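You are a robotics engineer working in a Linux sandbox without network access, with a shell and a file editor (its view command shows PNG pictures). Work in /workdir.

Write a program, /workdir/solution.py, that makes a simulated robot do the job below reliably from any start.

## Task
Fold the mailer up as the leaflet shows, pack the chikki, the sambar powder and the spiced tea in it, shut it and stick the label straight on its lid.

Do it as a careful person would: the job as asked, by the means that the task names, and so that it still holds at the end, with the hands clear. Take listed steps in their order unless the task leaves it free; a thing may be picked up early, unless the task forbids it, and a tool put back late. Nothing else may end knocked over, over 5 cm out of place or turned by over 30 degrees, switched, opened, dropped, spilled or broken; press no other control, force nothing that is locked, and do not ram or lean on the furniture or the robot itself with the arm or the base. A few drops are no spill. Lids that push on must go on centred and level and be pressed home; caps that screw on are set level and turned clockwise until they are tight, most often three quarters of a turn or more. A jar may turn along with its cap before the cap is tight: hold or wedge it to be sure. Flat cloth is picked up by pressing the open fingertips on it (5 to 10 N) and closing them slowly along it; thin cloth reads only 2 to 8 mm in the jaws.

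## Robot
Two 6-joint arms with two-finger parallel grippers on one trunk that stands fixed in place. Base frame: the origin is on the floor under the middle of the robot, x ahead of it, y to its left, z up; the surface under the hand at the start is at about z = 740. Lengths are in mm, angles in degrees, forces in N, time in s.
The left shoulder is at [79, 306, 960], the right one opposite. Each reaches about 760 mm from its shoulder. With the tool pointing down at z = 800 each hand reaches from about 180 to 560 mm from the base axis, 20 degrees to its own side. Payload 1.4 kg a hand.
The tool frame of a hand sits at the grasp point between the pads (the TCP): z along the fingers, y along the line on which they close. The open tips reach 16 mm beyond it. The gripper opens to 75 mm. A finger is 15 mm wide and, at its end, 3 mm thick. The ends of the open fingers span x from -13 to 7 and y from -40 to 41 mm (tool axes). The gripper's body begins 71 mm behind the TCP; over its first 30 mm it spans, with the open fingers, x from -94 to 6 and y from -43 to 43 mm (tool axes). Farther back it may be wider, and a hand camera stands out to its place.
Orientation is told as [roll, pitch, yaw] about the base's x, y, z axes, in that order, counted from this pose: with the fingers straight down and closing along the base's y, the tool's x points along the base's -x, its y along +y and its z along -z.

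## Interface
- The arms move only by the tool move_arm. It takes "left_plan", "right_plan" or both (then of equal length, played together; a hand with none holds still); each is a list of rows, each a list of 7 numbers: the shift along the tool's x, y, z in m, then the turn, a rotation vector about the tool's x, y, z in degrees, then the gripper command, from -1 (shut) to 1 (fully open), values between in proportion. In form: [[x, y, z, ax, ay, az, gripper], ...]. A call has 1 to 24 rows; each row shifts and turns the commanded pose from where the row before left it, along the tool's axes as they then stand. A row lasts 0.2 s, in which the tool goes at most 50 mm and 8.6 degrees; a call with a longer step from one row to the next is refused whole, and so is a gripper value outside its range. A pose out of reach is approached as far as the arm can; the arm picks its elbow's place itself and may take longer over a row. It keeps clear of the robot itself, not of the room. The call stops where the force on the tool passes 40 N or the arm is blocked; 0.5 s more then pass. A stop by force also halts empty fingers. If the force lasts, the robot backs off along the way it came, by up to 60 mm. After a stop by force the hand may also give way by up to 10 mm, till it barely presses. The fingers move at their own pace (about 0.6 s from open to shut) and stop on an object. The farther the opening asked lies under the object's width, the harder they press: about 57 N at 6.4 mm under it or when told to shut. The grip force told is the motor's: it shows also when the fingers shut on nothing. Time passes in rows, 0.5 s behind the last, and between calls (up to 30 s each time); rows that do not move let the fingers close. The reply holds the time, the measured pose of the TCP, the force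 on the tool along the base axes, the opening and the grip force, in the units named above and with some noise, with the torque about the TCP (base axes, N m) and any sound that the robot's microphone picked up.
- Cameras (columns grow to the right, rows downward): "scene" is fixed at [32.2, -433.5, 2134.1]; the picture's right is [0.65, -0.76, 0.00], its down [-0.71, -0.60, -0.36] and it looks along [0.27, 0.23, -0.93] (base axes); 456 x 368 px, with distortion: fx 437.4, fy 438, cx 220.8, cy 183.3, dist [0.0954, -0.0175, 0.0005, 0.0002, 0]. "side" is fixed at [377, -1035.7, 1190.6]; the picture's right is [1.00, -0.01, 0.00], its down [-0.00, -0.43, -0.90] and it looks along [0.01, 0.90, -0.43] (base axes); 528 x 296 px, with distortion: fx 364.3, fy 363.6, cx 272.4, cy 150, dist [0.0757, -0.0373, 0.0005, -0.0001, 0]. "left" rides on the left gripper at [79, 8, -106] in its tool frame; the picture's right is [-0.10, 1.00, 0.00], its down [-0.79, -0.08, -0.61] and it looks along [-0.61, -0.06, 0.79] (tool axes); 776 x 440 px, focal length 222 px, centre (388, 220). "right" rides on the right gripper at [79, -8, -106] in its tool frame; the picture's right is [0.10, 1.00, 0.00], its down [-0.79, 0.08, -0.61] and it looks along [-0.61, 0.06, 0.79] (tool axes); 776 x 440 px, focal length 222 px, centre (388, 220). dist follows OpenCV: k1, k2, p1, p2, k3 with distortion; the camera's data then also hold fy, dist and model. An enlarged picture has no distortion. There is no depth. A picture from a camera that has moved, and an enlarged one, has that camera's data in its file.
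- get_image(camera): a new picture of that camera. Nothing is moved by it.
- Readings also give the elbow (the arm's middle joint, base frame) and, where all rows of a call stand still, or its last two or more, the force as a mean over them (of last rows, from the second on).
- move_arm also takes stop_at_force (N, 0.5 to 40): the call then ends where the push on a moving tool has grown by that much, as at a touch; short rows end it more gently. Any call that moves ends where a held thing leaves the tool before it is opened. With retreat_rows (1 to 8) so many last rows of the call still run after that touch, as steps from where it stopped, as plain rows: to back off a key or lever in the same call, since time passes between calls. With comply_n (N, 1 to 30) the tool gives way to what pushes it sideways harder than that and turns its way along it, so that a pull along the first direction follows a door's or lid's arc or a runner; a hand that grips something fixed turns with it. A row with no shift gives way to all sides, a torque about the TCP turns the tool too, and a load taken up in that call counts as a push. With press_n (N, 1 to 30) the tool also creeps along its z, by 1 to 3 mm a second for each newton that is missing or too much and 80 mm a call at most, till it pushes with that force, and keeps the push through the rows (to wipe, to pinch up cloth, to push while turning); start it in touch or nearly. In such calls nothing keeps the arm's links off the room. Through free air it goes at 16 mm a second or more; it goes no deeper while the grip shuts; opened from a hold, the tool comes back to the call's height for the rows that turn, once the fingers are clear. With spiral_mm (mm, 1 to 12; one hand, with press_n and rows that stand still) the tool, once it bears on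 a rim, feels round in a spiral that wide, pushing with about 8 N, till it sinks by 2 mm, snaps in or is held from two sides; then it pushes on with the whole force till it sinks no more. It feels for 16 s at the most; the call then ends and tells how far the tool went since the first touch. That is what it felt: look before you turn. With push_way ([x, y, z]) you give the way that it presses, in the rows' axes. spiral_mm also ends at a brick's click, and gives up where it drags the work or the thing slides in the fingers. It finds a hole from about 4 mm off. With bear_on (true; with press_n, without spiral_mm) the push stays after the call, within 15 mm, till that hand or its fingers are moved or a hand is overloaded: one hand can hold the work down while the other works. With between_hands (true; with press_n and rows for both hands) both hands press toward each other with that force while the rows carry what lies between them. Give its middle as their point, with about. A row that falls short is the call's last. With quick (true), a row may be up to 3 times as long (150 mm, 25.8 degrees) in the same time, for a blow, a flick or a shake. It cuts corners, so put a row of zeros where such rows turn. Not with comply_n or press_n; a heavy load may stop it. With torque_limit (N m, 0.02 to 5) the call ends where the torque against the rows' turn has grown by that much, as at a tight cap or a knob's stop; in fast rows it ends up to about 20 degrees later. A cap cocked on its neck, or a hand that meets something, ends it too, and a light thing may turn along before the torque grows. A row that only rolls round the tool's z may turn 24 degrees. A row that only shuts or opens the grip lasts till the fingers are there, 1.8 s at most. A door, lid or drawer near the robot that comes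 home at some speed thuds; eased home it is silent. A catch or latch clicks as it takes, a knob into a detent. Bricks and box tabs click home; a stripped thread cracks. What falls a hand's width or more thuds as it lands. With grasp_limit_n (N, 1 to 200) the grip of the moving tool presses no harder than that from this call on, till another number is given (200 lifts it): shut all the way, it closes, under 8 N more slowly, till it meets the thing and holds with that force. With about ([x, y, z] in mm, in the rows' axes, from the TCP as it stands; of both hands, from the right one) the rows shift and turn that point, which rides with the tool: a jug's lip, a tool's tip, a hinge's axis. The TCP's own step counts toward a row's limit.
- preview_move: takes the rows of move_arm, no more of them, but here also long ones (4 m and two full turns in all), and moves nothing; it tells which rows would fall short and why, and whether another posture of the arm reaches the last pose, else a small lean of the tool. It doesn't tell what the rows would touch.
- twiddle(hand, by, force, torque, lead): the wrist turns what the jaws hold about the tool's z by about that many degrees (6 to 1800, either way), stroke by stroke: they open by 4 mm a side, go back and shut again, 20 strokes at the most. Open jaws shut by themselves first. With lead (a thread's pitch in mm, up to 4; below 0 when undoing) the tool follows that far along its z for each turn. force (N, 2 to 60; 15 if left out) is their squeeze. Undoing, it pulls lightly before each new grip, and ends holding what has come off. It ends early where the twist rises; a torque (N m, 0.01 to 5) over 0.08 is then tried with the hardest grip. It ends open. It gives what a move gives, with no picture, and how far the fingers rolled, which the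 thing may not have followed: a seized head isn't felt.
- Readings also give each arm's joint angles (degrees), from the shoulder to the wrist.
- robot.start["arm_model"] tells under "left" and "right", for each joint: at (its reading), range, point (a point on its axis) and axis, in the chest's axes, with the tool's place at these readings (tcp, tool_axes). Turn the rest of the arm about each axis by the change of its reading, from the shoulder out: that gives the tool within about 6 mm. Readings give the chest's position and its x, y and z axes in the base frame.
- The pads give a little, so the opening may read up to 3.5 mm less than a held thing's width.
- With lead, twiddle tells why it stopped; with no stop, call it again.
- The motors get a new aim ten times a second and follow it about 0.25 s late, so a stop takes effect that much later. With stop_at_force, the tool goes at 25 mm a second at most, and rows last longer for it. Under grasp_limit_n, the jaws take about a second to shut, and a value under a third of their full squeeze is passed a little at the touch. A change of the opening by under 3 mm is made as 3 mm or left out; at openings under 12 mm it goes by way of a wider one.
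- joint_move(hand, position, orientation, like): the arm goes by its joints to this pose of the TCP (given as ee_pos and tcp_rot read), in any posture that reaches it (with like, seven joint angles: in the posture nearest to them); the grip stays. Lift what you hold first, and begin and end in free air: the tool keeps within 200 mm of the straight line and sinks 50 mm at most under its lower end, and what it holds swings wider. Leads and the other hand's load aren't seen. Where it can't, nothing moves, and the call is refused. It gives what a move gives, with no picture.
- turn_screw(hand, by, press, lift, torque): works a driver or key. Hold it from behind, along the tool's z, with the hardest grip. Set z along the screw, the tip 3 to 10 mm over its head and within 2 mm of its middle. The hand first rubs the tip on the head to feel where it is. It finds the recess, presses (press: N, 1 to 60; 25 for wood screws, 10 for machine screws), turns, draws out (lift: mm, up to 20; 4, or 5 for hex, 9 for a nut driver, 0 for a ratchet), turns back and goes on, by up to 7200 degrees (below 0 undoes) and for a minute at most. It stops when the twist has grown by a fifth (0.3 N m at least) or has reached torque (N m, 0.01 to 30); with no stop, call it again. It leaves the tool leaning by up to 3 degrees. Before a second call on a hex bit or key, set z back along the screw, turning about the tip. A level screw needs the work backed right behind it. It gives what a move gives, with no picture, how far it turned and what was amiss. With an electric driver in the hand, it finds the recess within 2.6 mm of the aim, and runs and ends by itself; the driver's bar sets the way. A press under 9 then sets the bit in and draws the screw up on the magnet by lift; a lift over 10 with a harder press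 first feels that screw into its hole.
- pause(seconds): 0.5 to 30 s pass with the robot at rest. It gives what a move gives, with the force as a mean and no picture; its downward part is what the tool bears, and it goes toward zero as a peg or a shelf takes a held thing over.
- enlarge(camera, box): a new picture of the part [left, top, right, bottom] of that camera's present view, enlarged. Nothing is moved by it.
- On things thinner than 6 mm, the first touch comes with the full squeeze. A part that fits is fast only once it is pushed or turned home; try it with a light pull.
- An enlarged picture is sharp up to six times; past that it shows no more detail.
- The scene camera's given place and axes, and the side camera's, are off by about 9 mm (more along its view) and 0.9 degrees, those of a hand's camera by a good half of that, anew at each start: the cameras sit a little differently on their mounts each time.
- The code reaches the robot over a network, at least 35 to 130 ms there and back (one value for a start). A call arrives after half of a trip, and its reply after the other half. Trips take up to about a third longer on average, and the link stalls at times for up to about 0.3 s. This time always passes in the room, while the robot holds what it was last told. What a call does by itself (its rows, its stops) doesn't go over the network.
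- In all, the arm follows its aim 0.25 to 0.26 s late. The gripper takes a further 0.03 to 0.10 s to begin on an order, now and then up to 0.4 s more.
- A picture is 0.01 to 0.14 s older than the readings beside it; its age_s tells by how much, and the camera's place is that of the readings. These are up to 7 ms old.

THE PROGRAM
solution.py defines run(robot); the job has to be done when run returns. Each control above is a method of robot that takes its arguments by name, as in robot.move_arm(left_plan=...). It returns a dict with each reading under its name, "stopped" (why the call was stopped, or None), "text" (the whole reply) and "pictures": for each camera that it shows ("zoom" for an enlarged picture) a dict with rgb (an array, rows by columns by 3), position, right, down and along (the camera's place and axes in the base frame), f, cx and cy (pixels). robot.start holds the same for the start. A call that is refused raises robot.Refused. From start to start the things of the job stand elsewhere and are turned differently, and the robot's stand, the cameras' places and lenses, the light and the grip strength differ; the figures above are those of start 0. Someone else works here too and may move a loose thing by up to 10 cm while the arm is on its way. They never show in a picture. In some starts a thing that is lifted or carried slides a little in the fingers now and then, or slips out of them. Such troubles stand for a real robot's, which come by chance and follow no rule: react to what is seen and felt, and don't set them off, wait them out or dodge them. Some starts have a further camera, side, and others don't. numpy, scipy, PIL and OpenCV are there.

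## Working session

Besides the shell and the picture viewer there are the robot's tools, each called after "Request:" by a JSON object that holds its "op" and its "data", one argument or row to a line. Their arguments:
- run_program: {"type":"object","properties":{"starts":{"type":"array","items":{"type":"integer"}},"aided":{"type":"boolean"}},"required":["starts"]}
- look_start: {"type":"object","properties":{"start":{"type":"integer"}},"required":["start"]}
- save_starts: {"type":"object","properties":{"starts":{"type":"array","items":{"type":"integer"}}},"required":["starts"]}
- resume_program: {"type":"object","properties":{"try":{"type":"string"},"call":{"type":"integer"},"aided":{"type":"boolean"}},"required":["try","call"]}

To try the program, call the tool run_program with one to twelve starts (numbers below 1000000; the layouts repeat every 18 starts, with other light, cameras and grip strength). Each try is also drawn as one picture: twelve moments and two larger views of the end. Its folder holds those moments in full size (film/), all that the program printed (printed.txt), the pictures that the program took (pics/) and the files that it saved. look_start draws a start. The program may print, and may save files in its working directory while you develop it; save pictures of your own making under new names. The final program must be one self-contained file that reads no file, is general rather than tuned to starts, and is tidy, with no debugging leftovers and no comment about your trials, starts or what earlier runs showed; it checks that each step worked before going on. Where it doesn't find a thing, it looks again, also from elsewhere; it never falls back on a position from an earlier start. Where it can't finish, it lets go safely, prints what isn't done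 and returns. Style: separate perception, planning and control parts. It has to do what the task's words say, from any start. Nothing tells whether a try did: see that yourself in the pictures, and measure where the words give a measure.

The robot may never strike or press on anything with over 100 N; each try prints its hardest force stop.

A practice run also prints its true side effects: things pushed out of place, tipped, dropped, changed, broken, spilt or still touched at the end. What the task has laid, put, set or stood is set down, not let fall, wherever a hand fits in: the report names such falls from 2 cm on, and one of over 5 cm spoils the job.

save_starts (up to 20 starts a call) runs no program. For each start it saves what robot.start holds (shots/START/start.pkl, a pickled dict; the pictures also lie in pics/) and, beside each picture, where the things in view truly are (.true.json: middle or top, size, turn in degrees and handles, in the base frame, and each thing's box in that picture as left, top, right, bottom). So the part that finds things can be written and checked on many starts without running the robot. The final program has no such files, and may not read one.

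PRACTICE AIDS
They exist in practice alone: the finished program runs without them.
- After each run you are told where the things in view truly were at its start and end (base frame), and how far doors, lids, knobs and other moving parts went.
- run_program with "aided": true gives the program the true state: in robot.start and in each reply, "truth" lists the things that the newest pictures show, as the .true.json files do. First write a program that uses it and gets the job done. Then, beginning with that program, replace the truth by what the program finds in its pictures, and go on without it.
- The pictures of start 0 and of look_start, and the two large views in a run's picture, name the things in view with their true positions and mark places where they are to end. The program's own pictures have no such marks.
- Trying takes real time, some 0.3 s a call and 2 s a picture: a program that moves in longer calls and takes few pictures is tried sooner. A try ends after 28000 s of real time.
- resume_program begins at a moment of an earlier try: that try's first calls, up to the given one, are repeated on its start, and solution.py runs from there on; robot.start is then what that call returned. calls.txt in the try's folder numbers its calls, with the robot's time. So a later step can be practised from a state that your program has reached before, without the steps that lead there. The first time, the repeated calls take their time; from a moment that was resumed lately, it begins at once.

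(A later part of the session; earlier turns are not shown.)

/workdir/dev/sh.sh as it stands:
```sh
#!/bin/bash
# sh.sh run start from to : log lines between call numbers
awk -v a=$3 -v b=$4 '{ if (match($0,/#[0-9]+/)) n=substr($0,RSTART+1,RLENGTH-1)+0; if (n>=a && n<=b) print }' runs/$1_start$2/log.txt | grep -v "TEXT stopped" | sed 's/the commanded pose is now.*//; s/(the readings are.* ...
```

```bash
cd /workdir && cat parts/36_things.py parts/38_scene.py; ls shots
```

```text
# ============================================================================
# Perception: the other things on the table
# ============================================================================

CARTONS = {"sambar powder": vec(85, 48, 22), "chikki": vec(90, 42, 18), "spiced tea": vec(70, 48, 22)}
FEEDER, LABEL = vec(120, 112, 73), vec(60, 90, 0)
LABEL_ON_FEEDER = pose((0, -40, 75))
CORNERS = np.array(list(itertools.product((-0.5, 0.5), (-0.5, 0.5), (0, 1))))
FACES = np.array([(0, 2, 3, 1), (4, 5, 7, 6), (0, 1, 5, 4), (2, 6, 7, 3), (0, 4, 6, 2), (1, 3, 7, 5)])


def flat_poses(places):
    """Poses of rows of x, y and yaw."""
    x, y, yaw = np.moveaxis(np.asarray(places, float), -1, 0)
    result = np.tile(np.eye(4), x.shape + (1, 1))
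    result[..., 0, :], result[..., 1, :] = (np.stack(row, -1) for row in (
        (cosd(yaw), -sind(yaw), 0 * x, x), (sind(yaw), cosd(yaw), 0 * x, y)))
    return result


class Colours:
    """For each pixel of a view, from 0 to 1: how much it looks like each kind of thing."""

    def __init__(self, view, camera):
        self.view, self.camera = view, camera
        self.relative = (view.rgb + 3) / np.float32(view.table + 3)
        red, green = np.moveaxis(tint(view.rgb) - tint(view.table), -1, 0)
        self.light = light = self.relative.mean(-1)
        self.like = {
            "sambar powder": step(red, 0.6, 0.95) * step(green - 0.7 * red, 0.25, 0),
            "chikki": step(green, 0.7, 1.1) * step(red, 0.85, 0.65) * step(red, -0.05, 0.1),
            "spiced tea": step(red, -0.2, -0.45) * step(green, -0.1, 0.1),
            "feeder": step(light, 0.85, 0.7) * step(green, -0.05, -0.11) * step(np.abs(red), 0.2, 0.1),
            "table": step(np.hypot(red, green), 0.16, 0.09) * step(light, 0.4, 0.6) * step(light, 1.55, 1.35),
            "card": view.cardness(view.rgb) * step(light, 0.35, 0.5),
            "paper": step(self.relative.min(-1), 1.15, 1.4)}
        self.open = np.pad(view.robot_depth[2:-2, 2:-2] > 1000, 2)

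    def at(self, points, image):
        """An image's values where these points of the base frame show; 0 where they don't."""
        seen = apply(inverse(self.camera), points)
        return self.view.at(self.view.project(seen), np.float32(image)) * self.view.shows(seen)

    def evidence(self, name):
        """Pixels speak for a thing by its colour, print filled in, and against it where the table or the card shows."""
        like = cv2.morphologyEx(np.float32(self.like[name]), cv2.MORPH_CLOSE, np.ones((7, 7)))
        return like - (1 - like) * np.maximum(self.like["table"], self.like["card"])

    def whiteness(self, frame):
        """Evidence for the label, judged by the lightest part of where it is believed to be."""
        light = self.relative.min(-1)
        white = np.percentile(self.at(apply(frame, LABEL * np.mgrid[-8:9, -8:9, :1].T / 16), light), 85)
        return 2 * step(light / max(white, 0.8), 0.6, 0.85) - 1


class Outline:
    """Sums up the evidence in one picture within the outline of a box that is carried by the pose sought."""

    PARTS = (np.arange(20)[:, None] + 0.5) / 20

    def __init__(self, colours, evidence, size, offset=np.eye(4)):
        self.view, self.camera, self.corners = colours.view, colours.camera, apply(offset, CORNERS * size)
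        self.sums = np.cumsum(np.float32(evidence * colours.open), 1)

    def cover(self, frames):
        """For each pose: the evidence within the outline, summed along its rim, and the outline's area."""
        seen = inverse(self.camera) @ frames
        corners = self.corners @ np.swapaxes(seen[:, :3, :3], 1, 2) + seen[:, None, :3, 3]
        faces = self.view.project(corners)[:, FACES] - (0.5, 0)
        sides = np.roll(faces, -1, 2) - faces
        rims = self.view.at(faces[..., None, :] + sides[..., None, :] * self.PARTS, self.sums).mean(-1)
        areas = dot(faces[..., 0] + sides[..., 0] / 2, sides[..., 1])
        facing = (areas > 0) & (corners[..., 2] > 20).all(-1, keepdims=True)
        return dot(dot(rims, sides[..., 1]), facing), dot(areas, facing)


def fit_outlines(outlines, frame, shift, turn):
    """The pose, near this one and in its plane, that covers most evidence; that evidence; and its best share."""
    chance, middle, spread = np.random.default_rng(0), np.zeros((1, 3)), vec(shift, shift, turn)
    for _ in range(9):
        tries = np.vstack([middle, np.repeat(middle, 150 // len(middle), 0) + spread * chance.normal(size=(150, 3))])
        scores = sum(outline.cover(frame @ flat_poses(tries))[0] for outline in outlines)
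        middle, spread = tries[np.argsort(-scores)[:5]], spread * 0.55
    found = frame @ flat_poses(middle[:1])
    totals, areas = np.hstack([outline.cover(found) for outline in outlines])
    return found[0], totals.sum(), (totals / (areas + 30)).max()


def find_front_edge(sights, level):
    """The pose of the table's front edge, with x onto the table: there the dark floor ends and the top begins.

    Where no edge shows, the table reaches under the robot's body.
    """
    x, yaw = np.mgrid[90:400:3, -30:31]
    frames = pose((0, 0, level)) @ flat_poses(np.stack([x, 0 * x, yaw], -1))
    line, score = np.c_[np.zeros(41), np.linspace(-400, 400, 41), np.zeros(41)], 0
    for sight in sights:
        floor, top = (sight.at((line + EX * off) @ np.swapaxes(frames[..., :3, :3], -1, -2) + frames[..., None, :3, 3],
                               sight.light) for off in (-6, 6))
        score += (step(top / (floor + 1e-3), 1.3, 1.8) * (floor > 0)).sum(-1)
    return frames[np.unravel_index(score.argmax(), score.shape)] if score.max() > 20 else pose((150, 0, level))


class Ground:
    """The table top as a map, on which things are sought."""

    CELL, DEPTH = 6, 620
    GRID = np.mgrid[60:960:CELL, -750:750:CELL].transpose(1, 2, 0).astype(float)

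    def __init__(self, sights, level):
        """sights: the Colours of some views."""
        self.level, self.edge = level, find_front_edge(sights, level)
        self.points = np.insert(self.GRID, 2, level, -1)
        self.on_table = np.abs(self.inside(self.points) - self.DEPTH / 2) < self.DEPTH / 2
        seen = np.max([each.at(self.points, each.like["table"]) for each in sights], 0) * self.on_table
        bare = cv2.medianBlur(np.uint8(seen > 0.4), 5)
        self.bare = cv2.distanceTransform(np.pad(bare, 1), cv2.DIST_L2, 5)[1:-1, 1:-1] * self.CELL

    def cell(self, points):
        return np.int32(((points[..., :2] - self.GRID[0, 0]) / self.CELL + 0.5).clip(0, vec(*self.bare.shape) - 1))

    def inside(self, points):
        """How far behind the table's front edge these points lie."""
        return apply(inverse(self.edge), points)[..., 0]

    def spot(self, sights, name, height, width, near=None):
        """The place on the table that shows most of a thing's colour."""
        seen = sum(each.at(self.points + EZ * height, each.like[name]) for each in sights) * self.on_table
        if near is not None:
            seen *= np.linalg.norm(self.GRID - near[:2], axis=-1) < 170
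        seen = cv2.GaussianBlur(seen, (0, 0), width / 3 / self.CELL)
        return pose(self.points[np.unravel_index(seen.argmax(), seen.shape)])

    def carton(self, sights, name, near=None, tumbled=False):
        """A carton, lying flat or, if it has tumbled, maybe on its side; and how well it shows."""
        start, found = self.spot(sights, name, 18, 50, near), []
        for size in [CARTONS[name]] + [CARTONS[name][[0, 2, 1]]] * tumbled:
            outlines = [Outline(each, each.evidence(name), size) for each in sights]
            frame, total, share = fit_outlines(outlines, start, 8, 60)
            found.append((total * (0.9 if found else 1), Block(frame, size), share))
        return max(found, key=first)[1:]

    def feeder(self, sights, near=None):
        """The feeder's pose, with the label's free end toward its -y, and how well it shows."""
        outlines = [Outline(each, each.evidence("feeder"), FEEDER) for each in sights]
        frame, _, share = fit_outlines(outlines, self.spot(sights, "feeder", 30, 130, near), 20, 40)
        labels = [Outline(each, 2 * each.like["paper"] - 1, LABEL, LABEL_ON_FEEDER) for each in sights]
        turns = frame @ flat_poses([(0, 0, yaw) for yaw in (0, 90, 180, 270)])
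        frame = turns[sum(label.cover(turns)[0] for label in labels).argmax()]
        return fit_outlines(outlines + labels, frame, 4, 3)[0], share

    def leaflet(self, sights, label):
        """The room that the leaflet takes up, leaning back from its foot; None if it isn't near."""
        white = np.zeros(self.GRID.shape[:2], bool)
        for each in sights:
            eye = each.camera[:3, 3]
            past_label = np.linalg.norm(np.cross(units(self.points - eye), label - eye), axis=-1) > 75
            white |= (each.at(self.points, each.like["paper"]) > 0.5) & past_label
        white &= (self.inside(self.points) > 300) & (np.abs(self.GRID[..., 1]) < 520)
        _, parts, stats, _ = cv2.connectedComponentsWithStats(np.uint8(white))
        points = self.GRID[np.isin(parts, 1 + np.flatnonzero(stats[1:, 4] > 150))]
        if len(points) < 100:
            return None
        feet = []
        for yaw in range(-40, 41, 2):
            local = points @ rot(EZ * yaw)[:2, :2]
            foot = local[local[:, 0] < np.percentile(local[:, 0], 0.5) + 15]
            feet.append((len(foot), yaw, foot[:, 0].min(), foot[:, 1].min(), foot[:, 1].max()))
        _, yaw, x, low, high = max(feet)
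        foot = pose(rotation=rot(EZ * yaw)) @ pose((x, (low + high) / 2, self.level), rot(EY * 20))
        return Block(foot @ pose((60, 0, 0)), (120, high - low + 20, 320))


def find_fingertips(views, expected):
    """Where the open fingers end in a hand's pictures: they alone are dark in all of them."""
    light = np.max([view.rgb[..., 0] / view.table[0] for view in views], 0)
    found = []
    for x, y in np.int32(expected):
        patch = cv2.resize(light[y - 25:y + 25, x - 30:x + 30], None, fx=4, fy=4)
        dark = np.uint8(patch < 0.6 * np.percentile(patch[-40:], 15) + 0.4 * np.percentile(patch[:60], 30))
        _, parts, stats, _ = cv2.connectedComponentsWithStats(dark)
        rows, columns = np.nonzero(parts == 1 + stats[1:, 4].argmax())
        tip = vec(columns[rows < rows.min() + 3].mean() + 0.5, rows.min())
        found.append(vec(x - 30, y - 25) + tip / 4 - 0.5)
    return np.array(found)


# ============================================================================
# Perception: the whole scene, kept up to date by looks
# ============================================================================

class Shot:
    """A picture of a hand's camera, with the arm's posture at the time."""

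    def __init__(self, picture, hand):
        self.view, self.hand = View(picture), hand
        self.q = hand.linkage.solve(camera_pose(picture) @ inverse(hand.errors.mount))[0]

    def camera(self):
        return self.hand.errors.true_tcp(self.q) @ self.hand.errors.true_mount()

    def colours(self):
        return Colours(self.view, self.camera())


class Scene:
    """The mailer's pose and crease angles, the other things, and the arms' own errors."""

    def __init__(self, robot, hands):
        self.robot, self.hands = robot, hands
        self.belief = Belief([hand.errors for hand in hands])
        self.frame, self.angles, self.palettes = np.eye(4), {}, {}
        self.ground = self.feeder = self.leaflet = self.label = None
        self.surveyed, self.label_margin = False, 10
        self.cartons, self.packed = {}, {}  # blocks on the table; blocks in the box, in its frame
        self.doubts = {}  # for each side wall whose tabs weren't heard to click, the shape that it may spring to
        self.place_mailer(pose((400, 40, 740), rot(EZ * -90)), 300, 90)

    def fixed(self):
        """The blocks that stay where they are: the feeder with its label's free end, then the leaflet."""
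        if self.feeder is None:
            return []
        size = FEEDER + (4, 34, 4) + self.label_margin * vec(0.6, 1, 0.8)
        return [Block(self.feeder @ pose((0, -15 - self.label_margin / 2, 0)), size)] + [self.leaflet] * bool(self.leaflet)

    def blocks(self, but=None):
        return self.fixed() + [block for name, block in self.cartons.items() if name != but]

    def publish(self):
        self.frame[:] = self.belief.frame
        self.angles.update(self.belief.angles)
        for hand in self.hands:
            hand.rebase()

    def place_mailer(self, frame, shift, turn):
        self.belief.assume([0, 1, 3], [*frame[:2, 3], heading(frame[:, 0])], [shift, shift, turn])
        self.publish()

    def expect(self, angles, spread, shift=2.0):
        """Takes in what a manoeuvre should have done, and that it may have shifted the mailer."""
        for name, angle in angles.items():
            self.belief.expect(name, angle, spread)
        self.belief.loosen(shift, shift / 2.5)
        self.publish()

    def expect_lid(self, back, slope, others):
        """Takes in what a hand that holds the lid tells: roughly the back wall's angle, better the lid's own slope."""
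        belief, indices = self.belief, [self.belief.index(name) for name in ("back", "lid")]
        belief.assume(indices, [back, slope - back], [8, 10])
        belief.observe(lambda: vec(belief.values[indices].sum()), vec(slope), 3.0, indices)
        self.expect(others, 4, 1.5)

    def snap(self, hand):
        shot = Shot(self.robot.get_image(camera=hand.name)["pictures"][hand.name], hand)
        view, hand.q = shot.view, shot.q
        self.belief.new_posture(hand.errors, shot.q)
        into_view = inverse(shot.camera())
        for each in self.hands:
            view.hide(apply(into_view, each.balls()), RADII)
        if hand in self.palettes:
            view.table, view.card = self.palettes[hand]
        else:
            seen = apply(into_view, np.mgrid[300:600:8, -450:450:8, 740:741].reshape(3, -1).T)
            view.learn_table(view.at(view.project(seen[view.shows(seen)])))
        return shot

    # ---- the mailer

    def trial(self, shot, start, prepare, rounds=8, scatter=None):
        """A fit from a changed belief: its evidence, its quality, its number of edge points, and its state."""
        belief = self.belief
        belief.values[:], belief.covariance = start[0], start[1].copy()
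        prepare()
        fit = Fit(belief, shot.view, shot.hand.errors, shot.camera)
        fit.learn_card()
        if scatter is not None:
            fit.scatter(scatter)
        fit.refine(1 if scatter is None else 0.6, rounds)
        matches = fit.sketch().matches()
        fit.accept()
        return ((matches - 0.4).sum(), matches.sum() / (len(matches) + 5), len(matches),
                (belief.values.copy(), belief.covariance))

    def fit(self, shot, guesses=()):
        """Fits the mailer to a shot; tells whether it was found, or None if too little of it should show.

        guesses: other crease angles that a manoeuvre may have left, if it failed.
        """
        belief, chance = self.belief, np.random.default_rng(0)
        start = belief.values.copy(), belief.covariance.copy()

        def suppose(guess):
            for name, angle in guess.items():
                belief.expect(name, angle, 8)

        def loosen():
            local = belief.part[shot.hand.errors][Errors.LOCAL]
            belief.loosen(5, 1.5, 6)
            belief.covariance[local, local] += vec(0.5, 0.5, 0.5, 2, 2, 2) ** 2

        def seek():
            place = Fit(belief, shot.view, shot.hand.errors, shot.camera).locate(belief.values[3] + np.r_[-36:37:4], 130)
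            belief.assume([0, 1, 3], place, [12, 12, 4])

        _, quality, count, state = best = self.trial(shot, start, lambda: None)
        if guesses:
            other = max((self.trial(shot, start, lambda: suppose(guess)) for guess in guesses), key=first)
            _, quality, count, state = other if other[0] > best[0] + 4 and other[1] > best[1] + 0.01 else best
        for index, prepare in enumerate([loosen, seek] + [loosen] * 6):
            if quality > (0.55 if index else 0.68) or count < 30:
                break
            _, better, points, found = self.trial(shot, start, prepare, 14, chance if index > 1 else None)
            if better - 0.12 > quality and points > count / 2:
                quality, state = better - 0.12, found
        belief.values[:], belief.covariance = state if quality > 0.38 else start
        self.publish()
        self.quality, self.points = quality, count
        return None if count < 60 and quality <= 0.38 else bool(quality > 0.38)

    def seek_mailer(self, shots, yaws, reach):
        """Finds the mailer anew in shots from above; tells whether it did."""
        belief = self.belief
        start = belief.values.copy(), belief.covariance.copy()
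        for lead in shots:
            belief.values[:], belief.covariance = start[0], start[1].copy()
            place = Fit(belief, lead.view, lead.hand.errors, lead.camera).locate(yaws, reach)
            belief.assume([0, 1, 3], place, [25, 25, 5])
            if all(self.fit(shot) for shot in sorted(shots, key=lambda shot: shot is not lead)):
                for shot in shots:
                    self.palettes.setdefault(shot.hand, (shot.view.table, shot.view.card))
                return True
        belief.values[:], belief.covariance = start
        self.publish()
        return False

    def look(self, hand, guesses=()):
        """Brings all up to date from a hand's camera; tells as fit does."""
        self.shot = shot = self.snap(hand)
        self.belief.loosen(0.3, 0.1, 1.2)
        both = [{**self.doubts[1], **self.doubts[-1], "back": 72}] if len(self.doubts) > 1 else []
        found = self.fit(shot, [*guesses, *self.doubts.values(), *both])
        if self.ground is not None:
            self.watch_things(shot.colours())
        return found

    def learn_fingertips(self, hand, shots):
        """Sets a camera's place on its hand right by where the open fingertips show."""
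        view, tips = shots[0].view, [(5.7, side * 39.5, 16) for side in SIDES]

        def pixels():
            return view.project(apply(inverse(hand.errors.true_mount()), tips)).ravel()

        seen = find_fingertips([shot.view for shot in shots], pixels().reshape(2, 2)).ravel()
        off = (seen - pixels()).reshape(2, 2)
        if np.abs(off[0] - off[1]).max() < 9:
            self.belief.observe(pixels, seen, 0.7, self.belief.part[hand.errors][Errors.MOUNT])
            self.publish()

    # ---- the other things

    def find_things(self, shots, names):
        """Maps the table, and finds the feeder, the leaflet and these cartons; tells what it didn't find."""
        sights, missing = [shot.colours() for shot in shots], []
        self.ground = Ground(sights, self.frame[2, 3])
        self.feeder, share = self.ground.feeder(sights)
        self.leaflet = self.ground.leaflet(sights, (self.feeder @ LABEL_ON_FEEDER)[:3, 3])
        for name in names:
            if not self.find_carton(sights, name):
                missing.append(name)
        return missing if share > 0.2 else missing + ["label"]

    def find_carton(self, sights, name, near=None, tumbled=False):
        block, share = self.ground.carton(sights, name, near, tumbled)
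        if share > 0.22:
            self.cartons[name] = block
        return share > 0.22

    def watch_things(self, sight):
        """Seeks each thing anew where bare table shows in its place."""
        def gone(block):
            spots = apply(block.frame, (CORNERS * (0.5, 0.5, 0) + EZ * 0.7) * block.size)
            return sight.at(spots, sight.like["table"]).mean() > 0.4

        for name, block in list(self.cartons.items()):
            if gone(block):
                self.find_carton([sight], name, block.frame[:3, 3])
        if gone(Block(self.feeder, FEEDER)):
            frame, share = self.ground.feeder([sight], self.feeder[:3, 3])
            self.feeder = frame if share > 0.35 else self.feeder

    def sharpen_carton(self, name):
        """Fits a carton to the last shot, which is from near by; tells whether it shows there."""
        sight, block = self.shot.colours(), self.cartons[name]
        frame, _, share = fit_outlines([Outline(sight, sight.evidence(name), block.size)], block.frame, 8, 12)
        if share > 0.3:
            self.cartons[name] = Block(frame, block.size)
        return share > 0.3

    def find_label(self, frame, shift=6, turn=5):
        """The pose of the label, lying flat near this one, in the last shot; and how well it shows."""
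        sight = self.shot.colours()
        found, _, share = fit_outlines([Outline(sight, sight.whiteness(frame), LABEL)], frame, shift, turn)
        return found, share
0
1
10
11
12
13
14
15
16
17
2
3
4
5
6
7
8
9
```

```bash
cd /workdir && dev/sh.sh 091 13 279 356 | cut -c1-220 | grep -v park
```

```text
== #279 t546 cpu1 roll_side R
 choose Roll R 1.25 20 
 #280 go L [-34.8 -14.1 40.4] e [-1.9 0.1 -0.5] trim [-0.7 0.3 0.4] F [-0.6 -3.2 0.2] g0.0 front=85 fe-=84 i+=16 back=58 be-=70 fe+=85 o+=46 be+=70
 choose EarGrip L 0.99 (30,-1) 
 #282 look L True q0.74/314 d [-1.5 1.4 -1.4] E(415 17 -89) T(409 28 -87 t0) 
 #283 go L [-111.7 46.3 82.6] e [-0.9 -1.8 -3.5] trim [0.7 1.5 2.8] F [-0.5 -0.4 -0.3] g21.9 i-=15
 #284 go L [-107.2 44.3 53.] e [-0.3 -0.8 0.5] trim [0.9 1.9 2.6] F [-2.3 -7.9 0.9] g21.9 lid=-29
 #285 go L [-107.2 44.3 53.] e [0.3 0.2 1.] trim [0.9 1.9 2.6] F [-1.2 -2.7 0.4] g1.9/50 
 #285 grip 1.9
 #286 go L [-107.2 21. 39.2] e [-0.5 -1.9 0.9] trim [0.9 1.9 2.6] F [0.3 1.3 7.8] g1.9/50 back=87 w+=10
 #288 look R True q0.59/301 d [-1. -12. -1.] E(416 16 -86) T(413 26 -85 t1) 
 #289 go R [186.7 -8. 79.1] e [2.1 0.5 -0.3] trim [-1.7 -0.4 0.2] F [-1.5 -5.1 1.5] g60.2 o+=40
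 #290 go R [105.5 -8. 111.2] e [-1.8 -2. 0.7] trim [-0.8 0.6 -0.1] F [0.7 2.9 -2.2] g60.2 i+=20 t+=2 fe+=88 o+=80 be+=88
 #291 go R [75.7 -8. 103.6] e [-0.1 -0.2 -0.5] trim [-0.7 0.7 0.1] F [2.3 -1.3 0.2] g60.2 i+=31 t+=9 fe+=90 o+=90 be+=90
 #292 go R [55.1 -8. 87.3] e [5.2 -1.4 -2.7] trim [-3.3 1.4 1.4] F [2.8 0.2 2.1] g60.2 i+=43 t+=33
 #293 go R [50.8 -8. 70.9] e [-2.8 -0.4 1.7] trim [-1.9 1.6 0.6] F [1.3 -2.4 2.7] g60.2 i+=41 t+=50
 #294 go R [52.3 -8. 54.2] e [2. -0.6 -3.6] trim [-1.9 1.6 2.4] F [0.9 1.9 2.2] g49.1 i+=44 t+=73
 #295 go R [58.1 -8. 39.1] e [2.1 -1.6 -2.5] trim [-1.9 1.6 3.7] F [1.5 -4.6 2.5] g41.6 t+=90
 #296 go R [68.4 -8. 27.3] e [-0.2 -2.1 4.5] trim [-1.9 1.6 3.7] F [1.9 -2.2 3.7] g32.7 i+=55 t+=92
 #297 go R [78. -8. 21.5] e [1.4 -0.7 8.9] trim [-1.9 1.6 3.7] F [-1.1 0.9 3.6] g22.1/3 i+=68
 #298 go R [94.8 -8. 22.6] e [-1.5 0.5 9.9] trim [-1.9 1.6 3.7] F [2.1 1.1 2.2] g11.6/38 i+=104 t+=70
 #299 go R [94.8 -8. 27.6] e [-2.7 2. 5.8] trim [-1.9 1.6 3.7] F [0.8 -0.7 -0.6] g17.3 i+=97
 #300 go R [94.8 -8. 27.6] e [0.4 1.2 6.1] trim [-1.9 1.6 3.7] F [0.5 -0.9 0.2] g8.4/50 i+=111
 #301 go R [94.8 -8.4 30.] e [0.2 1.2 3.6] trim [-1.9 1.6 3.7] F [0.6 0.4 0.2] g9.2/8 
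 #302 go R [94.8 -8.4 30.] e [-0.1 -0.2 1.6] trim [-1.9 1.6 3.7] F [3.2 -3.3 5.2] g9.2/8 
 #303 go R [94.8 -8.4 30.] e [0.4 -1. 1.] trim [-1.9 1.6 3.7] F [0.5 1. 9.5] g9.2/8 
 #304 go R [94.8 -8.4 30.] e [0.7 -1.6 -0.7] trim [-1.9 1.6 3.7] F [0. 0.5 12.5] g9.2/10 i+=102 t+=79
#305 TEXT heard: click, click
 #305 go R [94.8 -8.4 30.] e [1.5 -2.7 -2.5] trim [-1.9 1.6 3.7] F [-0.4 0.9 14.2] g9.5/9 
 #307 go R [94.7 -35.8 110.2] e [-0.1 1.6 5.7] trim [-1.9 1.6 3.7] F [-1.9 4.2 -0.7] g31.3 i+=100
 #308 look R True q0.67/247 d [-0.2 -0.8 -0.2] E(417 16 -87) T(413 28 -85 t0) fe+=89/90 be+=89/90 o+=89/90 t+=82/80 i+=98/100
 -> E(417 16 -87) T(413 28 -85 t0) front=88/84 back=87/87 lid=-28/-29 fe+=89/90 be+=89/90 w+=8/10 o+=89/90 t+=82/80 i+=98/100 fe-=85/84 be-=73/71 i-=18/15
== #308 t588 cpu3 raise_side L
 choose Scoop L 1.10 15 
 #309 go L [-116.5 -2.2 97.7] e [0.4 1.6 1.9] trim [0.9 1.9 2.6] F [1.6 3. -1.5] g24.0/0 
 choose WallGrip R 0.64 (25,-25) 
 #311 look R True q0.68/279 d [-1.8 -1.1 0.2] E(418 16 -87) T(414 28 -85 t0) 
 #312 go R [94.8 -38.5 69.] e [0.1 -3.6 -1.4] trim [-0.1 2.9 1.2] F [4.1 -4.2 -0.2] g31.3 front=88
 #313 go R [94.8 -25. 40.] e [1.1 1.6 0.5] trim [-0.6 2.1 0.9] F [1.9 -4.8 1.6] g31.3 
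 #314 go R [94.8 -25. 40.] e [-1. 2.3 1.3] trim [-0.6 2.1 0.9] F [-0.2 0.1 0.9] g8.9/50 
 #314 grip 8.9
 #315 go R [94.8 -25. 40.] e [-0.9 -0. -0.7] trim [-0.6 2.1 0.9] F [0.8 -0.8 11.5] g8.6/50 
 #317 look L True q0.66/335 d [-1.9 -0.9 0.1] E(418 15 -87) T(414 28 -85 t0) 
 #318 go L [-245. 0. 12.] e [0.1 -4.9 -3.7] trim [-0.1 3.9 3.] F [1.2 -2.3 2.4] g30.0 
 #319 go L [-240. 0. 6.] e [-0.3 3.1 1.] trim [0.1 2.1 2.4] F [0.4 -1.5 1.5] g30.0 
 #320 go L [-218. 0. 6.] e [2.8 -1.1 2.3] trim [0.1 2.1 2.4] F [-0.7 0.6 -0.4] g30.0 i-=17
 #321 go L [-204.6 0. 41.3] e [-0.5 -1.1 -0.3] trim [0.1 2.1 2.4] F [-0.4 2.5 -2.] g8.1/0 o-=8 t-=3 i-=23
 #322 go L [-203.8 0. 48.3] e [0.8 -1. -1.1] trim [0.1 2.1 2.4] F [0.3 1.7 -1.8] g2.2/50 o-=10
 #322 grip 2.2
 #323 go L [-187.2 0. 76.5] e [-3.5 -0.1 -6.4] trim [1.9 2.2 5.6] F [0.1 0.2 -7.2] g2.2/50 o-=17 t+=81 t-=8 i-=28
 #324 go L [-141.3 0. 110.4] e [-4. 1.4 2.1] trim [3.9 1.5 4.6] F [-1.6 1.5 -0.2] g2.2/50 o-=53 t-=4 i-=22
 #325 go L [-82.8 0. 117.9] e [-3.9 1.6 4.] trim [5.8 0.7 2.5] F [-6.2 -7. -2.4] g2.2/50 fe-=89 o-=86 t-=2 i-=19
 #327 go L [-159.5 0. 102.] e [1.9 -0.6 1.2] trim [5.8 0.7 2.5] F [-0.2 4.9 0.5] g2.2/50 fe-=86 o-=54 t+=80 t-=0 i-=15
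 #328 go L [-176.3 0. 143.7] e [5.9 1.9 3.2] trim [5.8 0.7 2.5] F [0.7 -1.1 -0.8] g25.1 i-=17
 #329 look L True q0.72/331 d [1.7 -1. -0.4] E(418 15 -87) T(414 30 -85 t0) o-=44/54
 -> E(418 15 -87) T(414 30 -85 t0) front=91/88 back=88/87 lid=-29/-29 fe+=89/90 be+=89/90 w+=9/10 o+=90/90 t+=82/80 i+=99/101 fe-=86/86 be-=72/71 o-=44/54 i-=15/17
== #329 t620 cpu4 roll_side L
 choose Roll L 1.28 20 
 #330 go R [94.9 -50.7 99.2] e [0.1 1.4 1.9] trim [-0.6 2.1 0.9] F [-0.2 1.4 -2.4] g30.8 o-=44
 choose WallGrip R 1.27 (15,-12) 
 #332 look R True q0.62/285 d [1.1 -1.2 0.7] E(419 16 -87) T(414 29 -85 t0) 
 #333 go R [94.8 -20.3 70.9] e [1.3 -0.7 -0.3] trim [-1. 0.6 0.3] F [-1.6 1.2 0.7] g30.8 
 #334 go R [94.8 -12. 40.] e [1.2 -1.9 -1.8] trim [-1.6 1.5 1.2] F [1.6 -3.7 -0.1] g30.8 
 #335 go R [94.8 -12. 40.] e [-0.5 -1.3 -0.1] trim [-1.6 1.5 1.2] F [1.1 -1.3 0.7] g8.6/50 i+=101
 #335 grip 8.6
 #336 go R [94.8 -12. 40.] e [-0. -2.6 -3.] trim [-1.6 1.5 1.2] F [-0.4 -1.1 10.1] g8.6/50 
 #338 look L True q0.59/250 d [-0.8 0.3 -0.1] E(419 16 -87) T(415 30 -85 t0) 
 #339 go L [-182.4 -8. 83.7] e [-0.1 -2.1 -1.4] trim [0.1 1.7 1.1] F [-1.8 3.9 -1.5] g60.2 
 #340 go L [-105.5 -8. 111.2] e [0.7 -0. -0.7] trim [-0.3 1.7 1.4] F [-1.1 -0.4 -1.] g60.2 fe-=88 be-=88 o-=80 t-=2 i-=21
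 #341 go L [-75.7 -8. 103.6] e [-0.8 0.9 -0.7] trim [0.1 1.2 1.8] F [-1.6 -1.3 0.8] g60.2 be-=90 o-=90 t-=8 i-=30
 #342 go L [-55.1 -8. 87.3] e [-4.3 0.4 -3.1] trim [2.3 1. 3.3] F [-3.9 -4.6 1.6] g59.9 t-=30 i-=44
 #343 go L [-50.8 -8. 70.9] e [2.1 0.6 1.3] trim [1.3 0.8 2.7] F [-2.9 -1.5 1.3] g60.2 t-=48
 #344 go L [-52.3 -8. 54.2] e [-2.2 0.5 -2.7] trim [1.3 0.8 4.] F [-2. -2.4 2.5] g48.6 t-=70 i-=47
 #345 go L [-58.1 -8. 39.1] e [-2.1 -1.2 -3.1] trim [1.3 0.8 5.6] F [-1. -1.7 2.6] g42.1 t-=90
 #346 go L [-68.4 -8. 27.3] e [0.2 -1.3 4.] trim [1.3 0.8 5.6] F [-1.7 -0.6 2.4] g32.4 t-=99
 #347 go L [-78. -8. 21.5] e [-1.3 -1. 8.6] trim [1.3 0.8 5.6] F [0.1 0.6 6.3] g22.4/8 i-=61
 #348 go L [-94.7 -8. 22.6] e [1.8 -1.1 9.1] trim [1.3 0.8 5.6] F [-2. 0. 2.1] g13.8/47 t-=73 i-=98
 #349 go L [-94.7 -8. 27.6] e [3.3 -0.4 5.] trim [1.3 0.8 5.6] F [0.6 -0.6 -1.5] g20.0/1 o-=89 t-=76 i-=88
 #350 go L [-94.7 -8. 27.6] e [-0.6 -1.2 6.4] trim [1.3 0.8 5.6] F [0.5 -0.5 -1.2] g8.6/50 t-=72 i-=108
 #351 go L [-94.7 -9.9 28.5] e [-0.9 -0.3 4.3] trim [1.3 0.8 5.6] F [0.4 2.1 0.1] g9.2/8 
 #352 go L [-94.7 -9.9 28.5] e [-1.4 -0.9 3.7] trim [1.3 0.8 5.6] F [0.3 2.4 7.1] g9.2/8 t-=76 i-=105
#353 TEXT heard: click, click
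 #353 go L [-94.7 -9.9 28.5] e [-2. -1.2 3.] trim [1.3 0.8 5.6] F [-0.2 1.4 10.2] g9.2/9 t-=80 i-=100
 #355 go L [-94.7 -37.3 108.7] e [1.9 1.5 5.] trim [1.3 0.8 5.6] F [1.2 2.5 -0.1] g31.3 
 #356 look L True q0.71/193 d [2. -1.3 -0.2] E(420 17 -87) T(415 30 -85 t0) fe-=89/90 be-=89/90 o-=90/90 t-=82/80 i-=98/99
 -> E(420 17 -87) T(415 30 -85 t0) front=90/89 back=89/87 lid=-29/-29 fe+=89/90 be+=89/90 w+=10/10 o+=90/90 t+=82/80 i+=99/101 fe-=89/90 be-=89/90 o-=90/90 t-=82/80 i-=98/99
 place (375 5 -90)
== #356 t659 cpu17 drag WallGrip 
 choose WallGrip R 1.30 (15,-12) 
```

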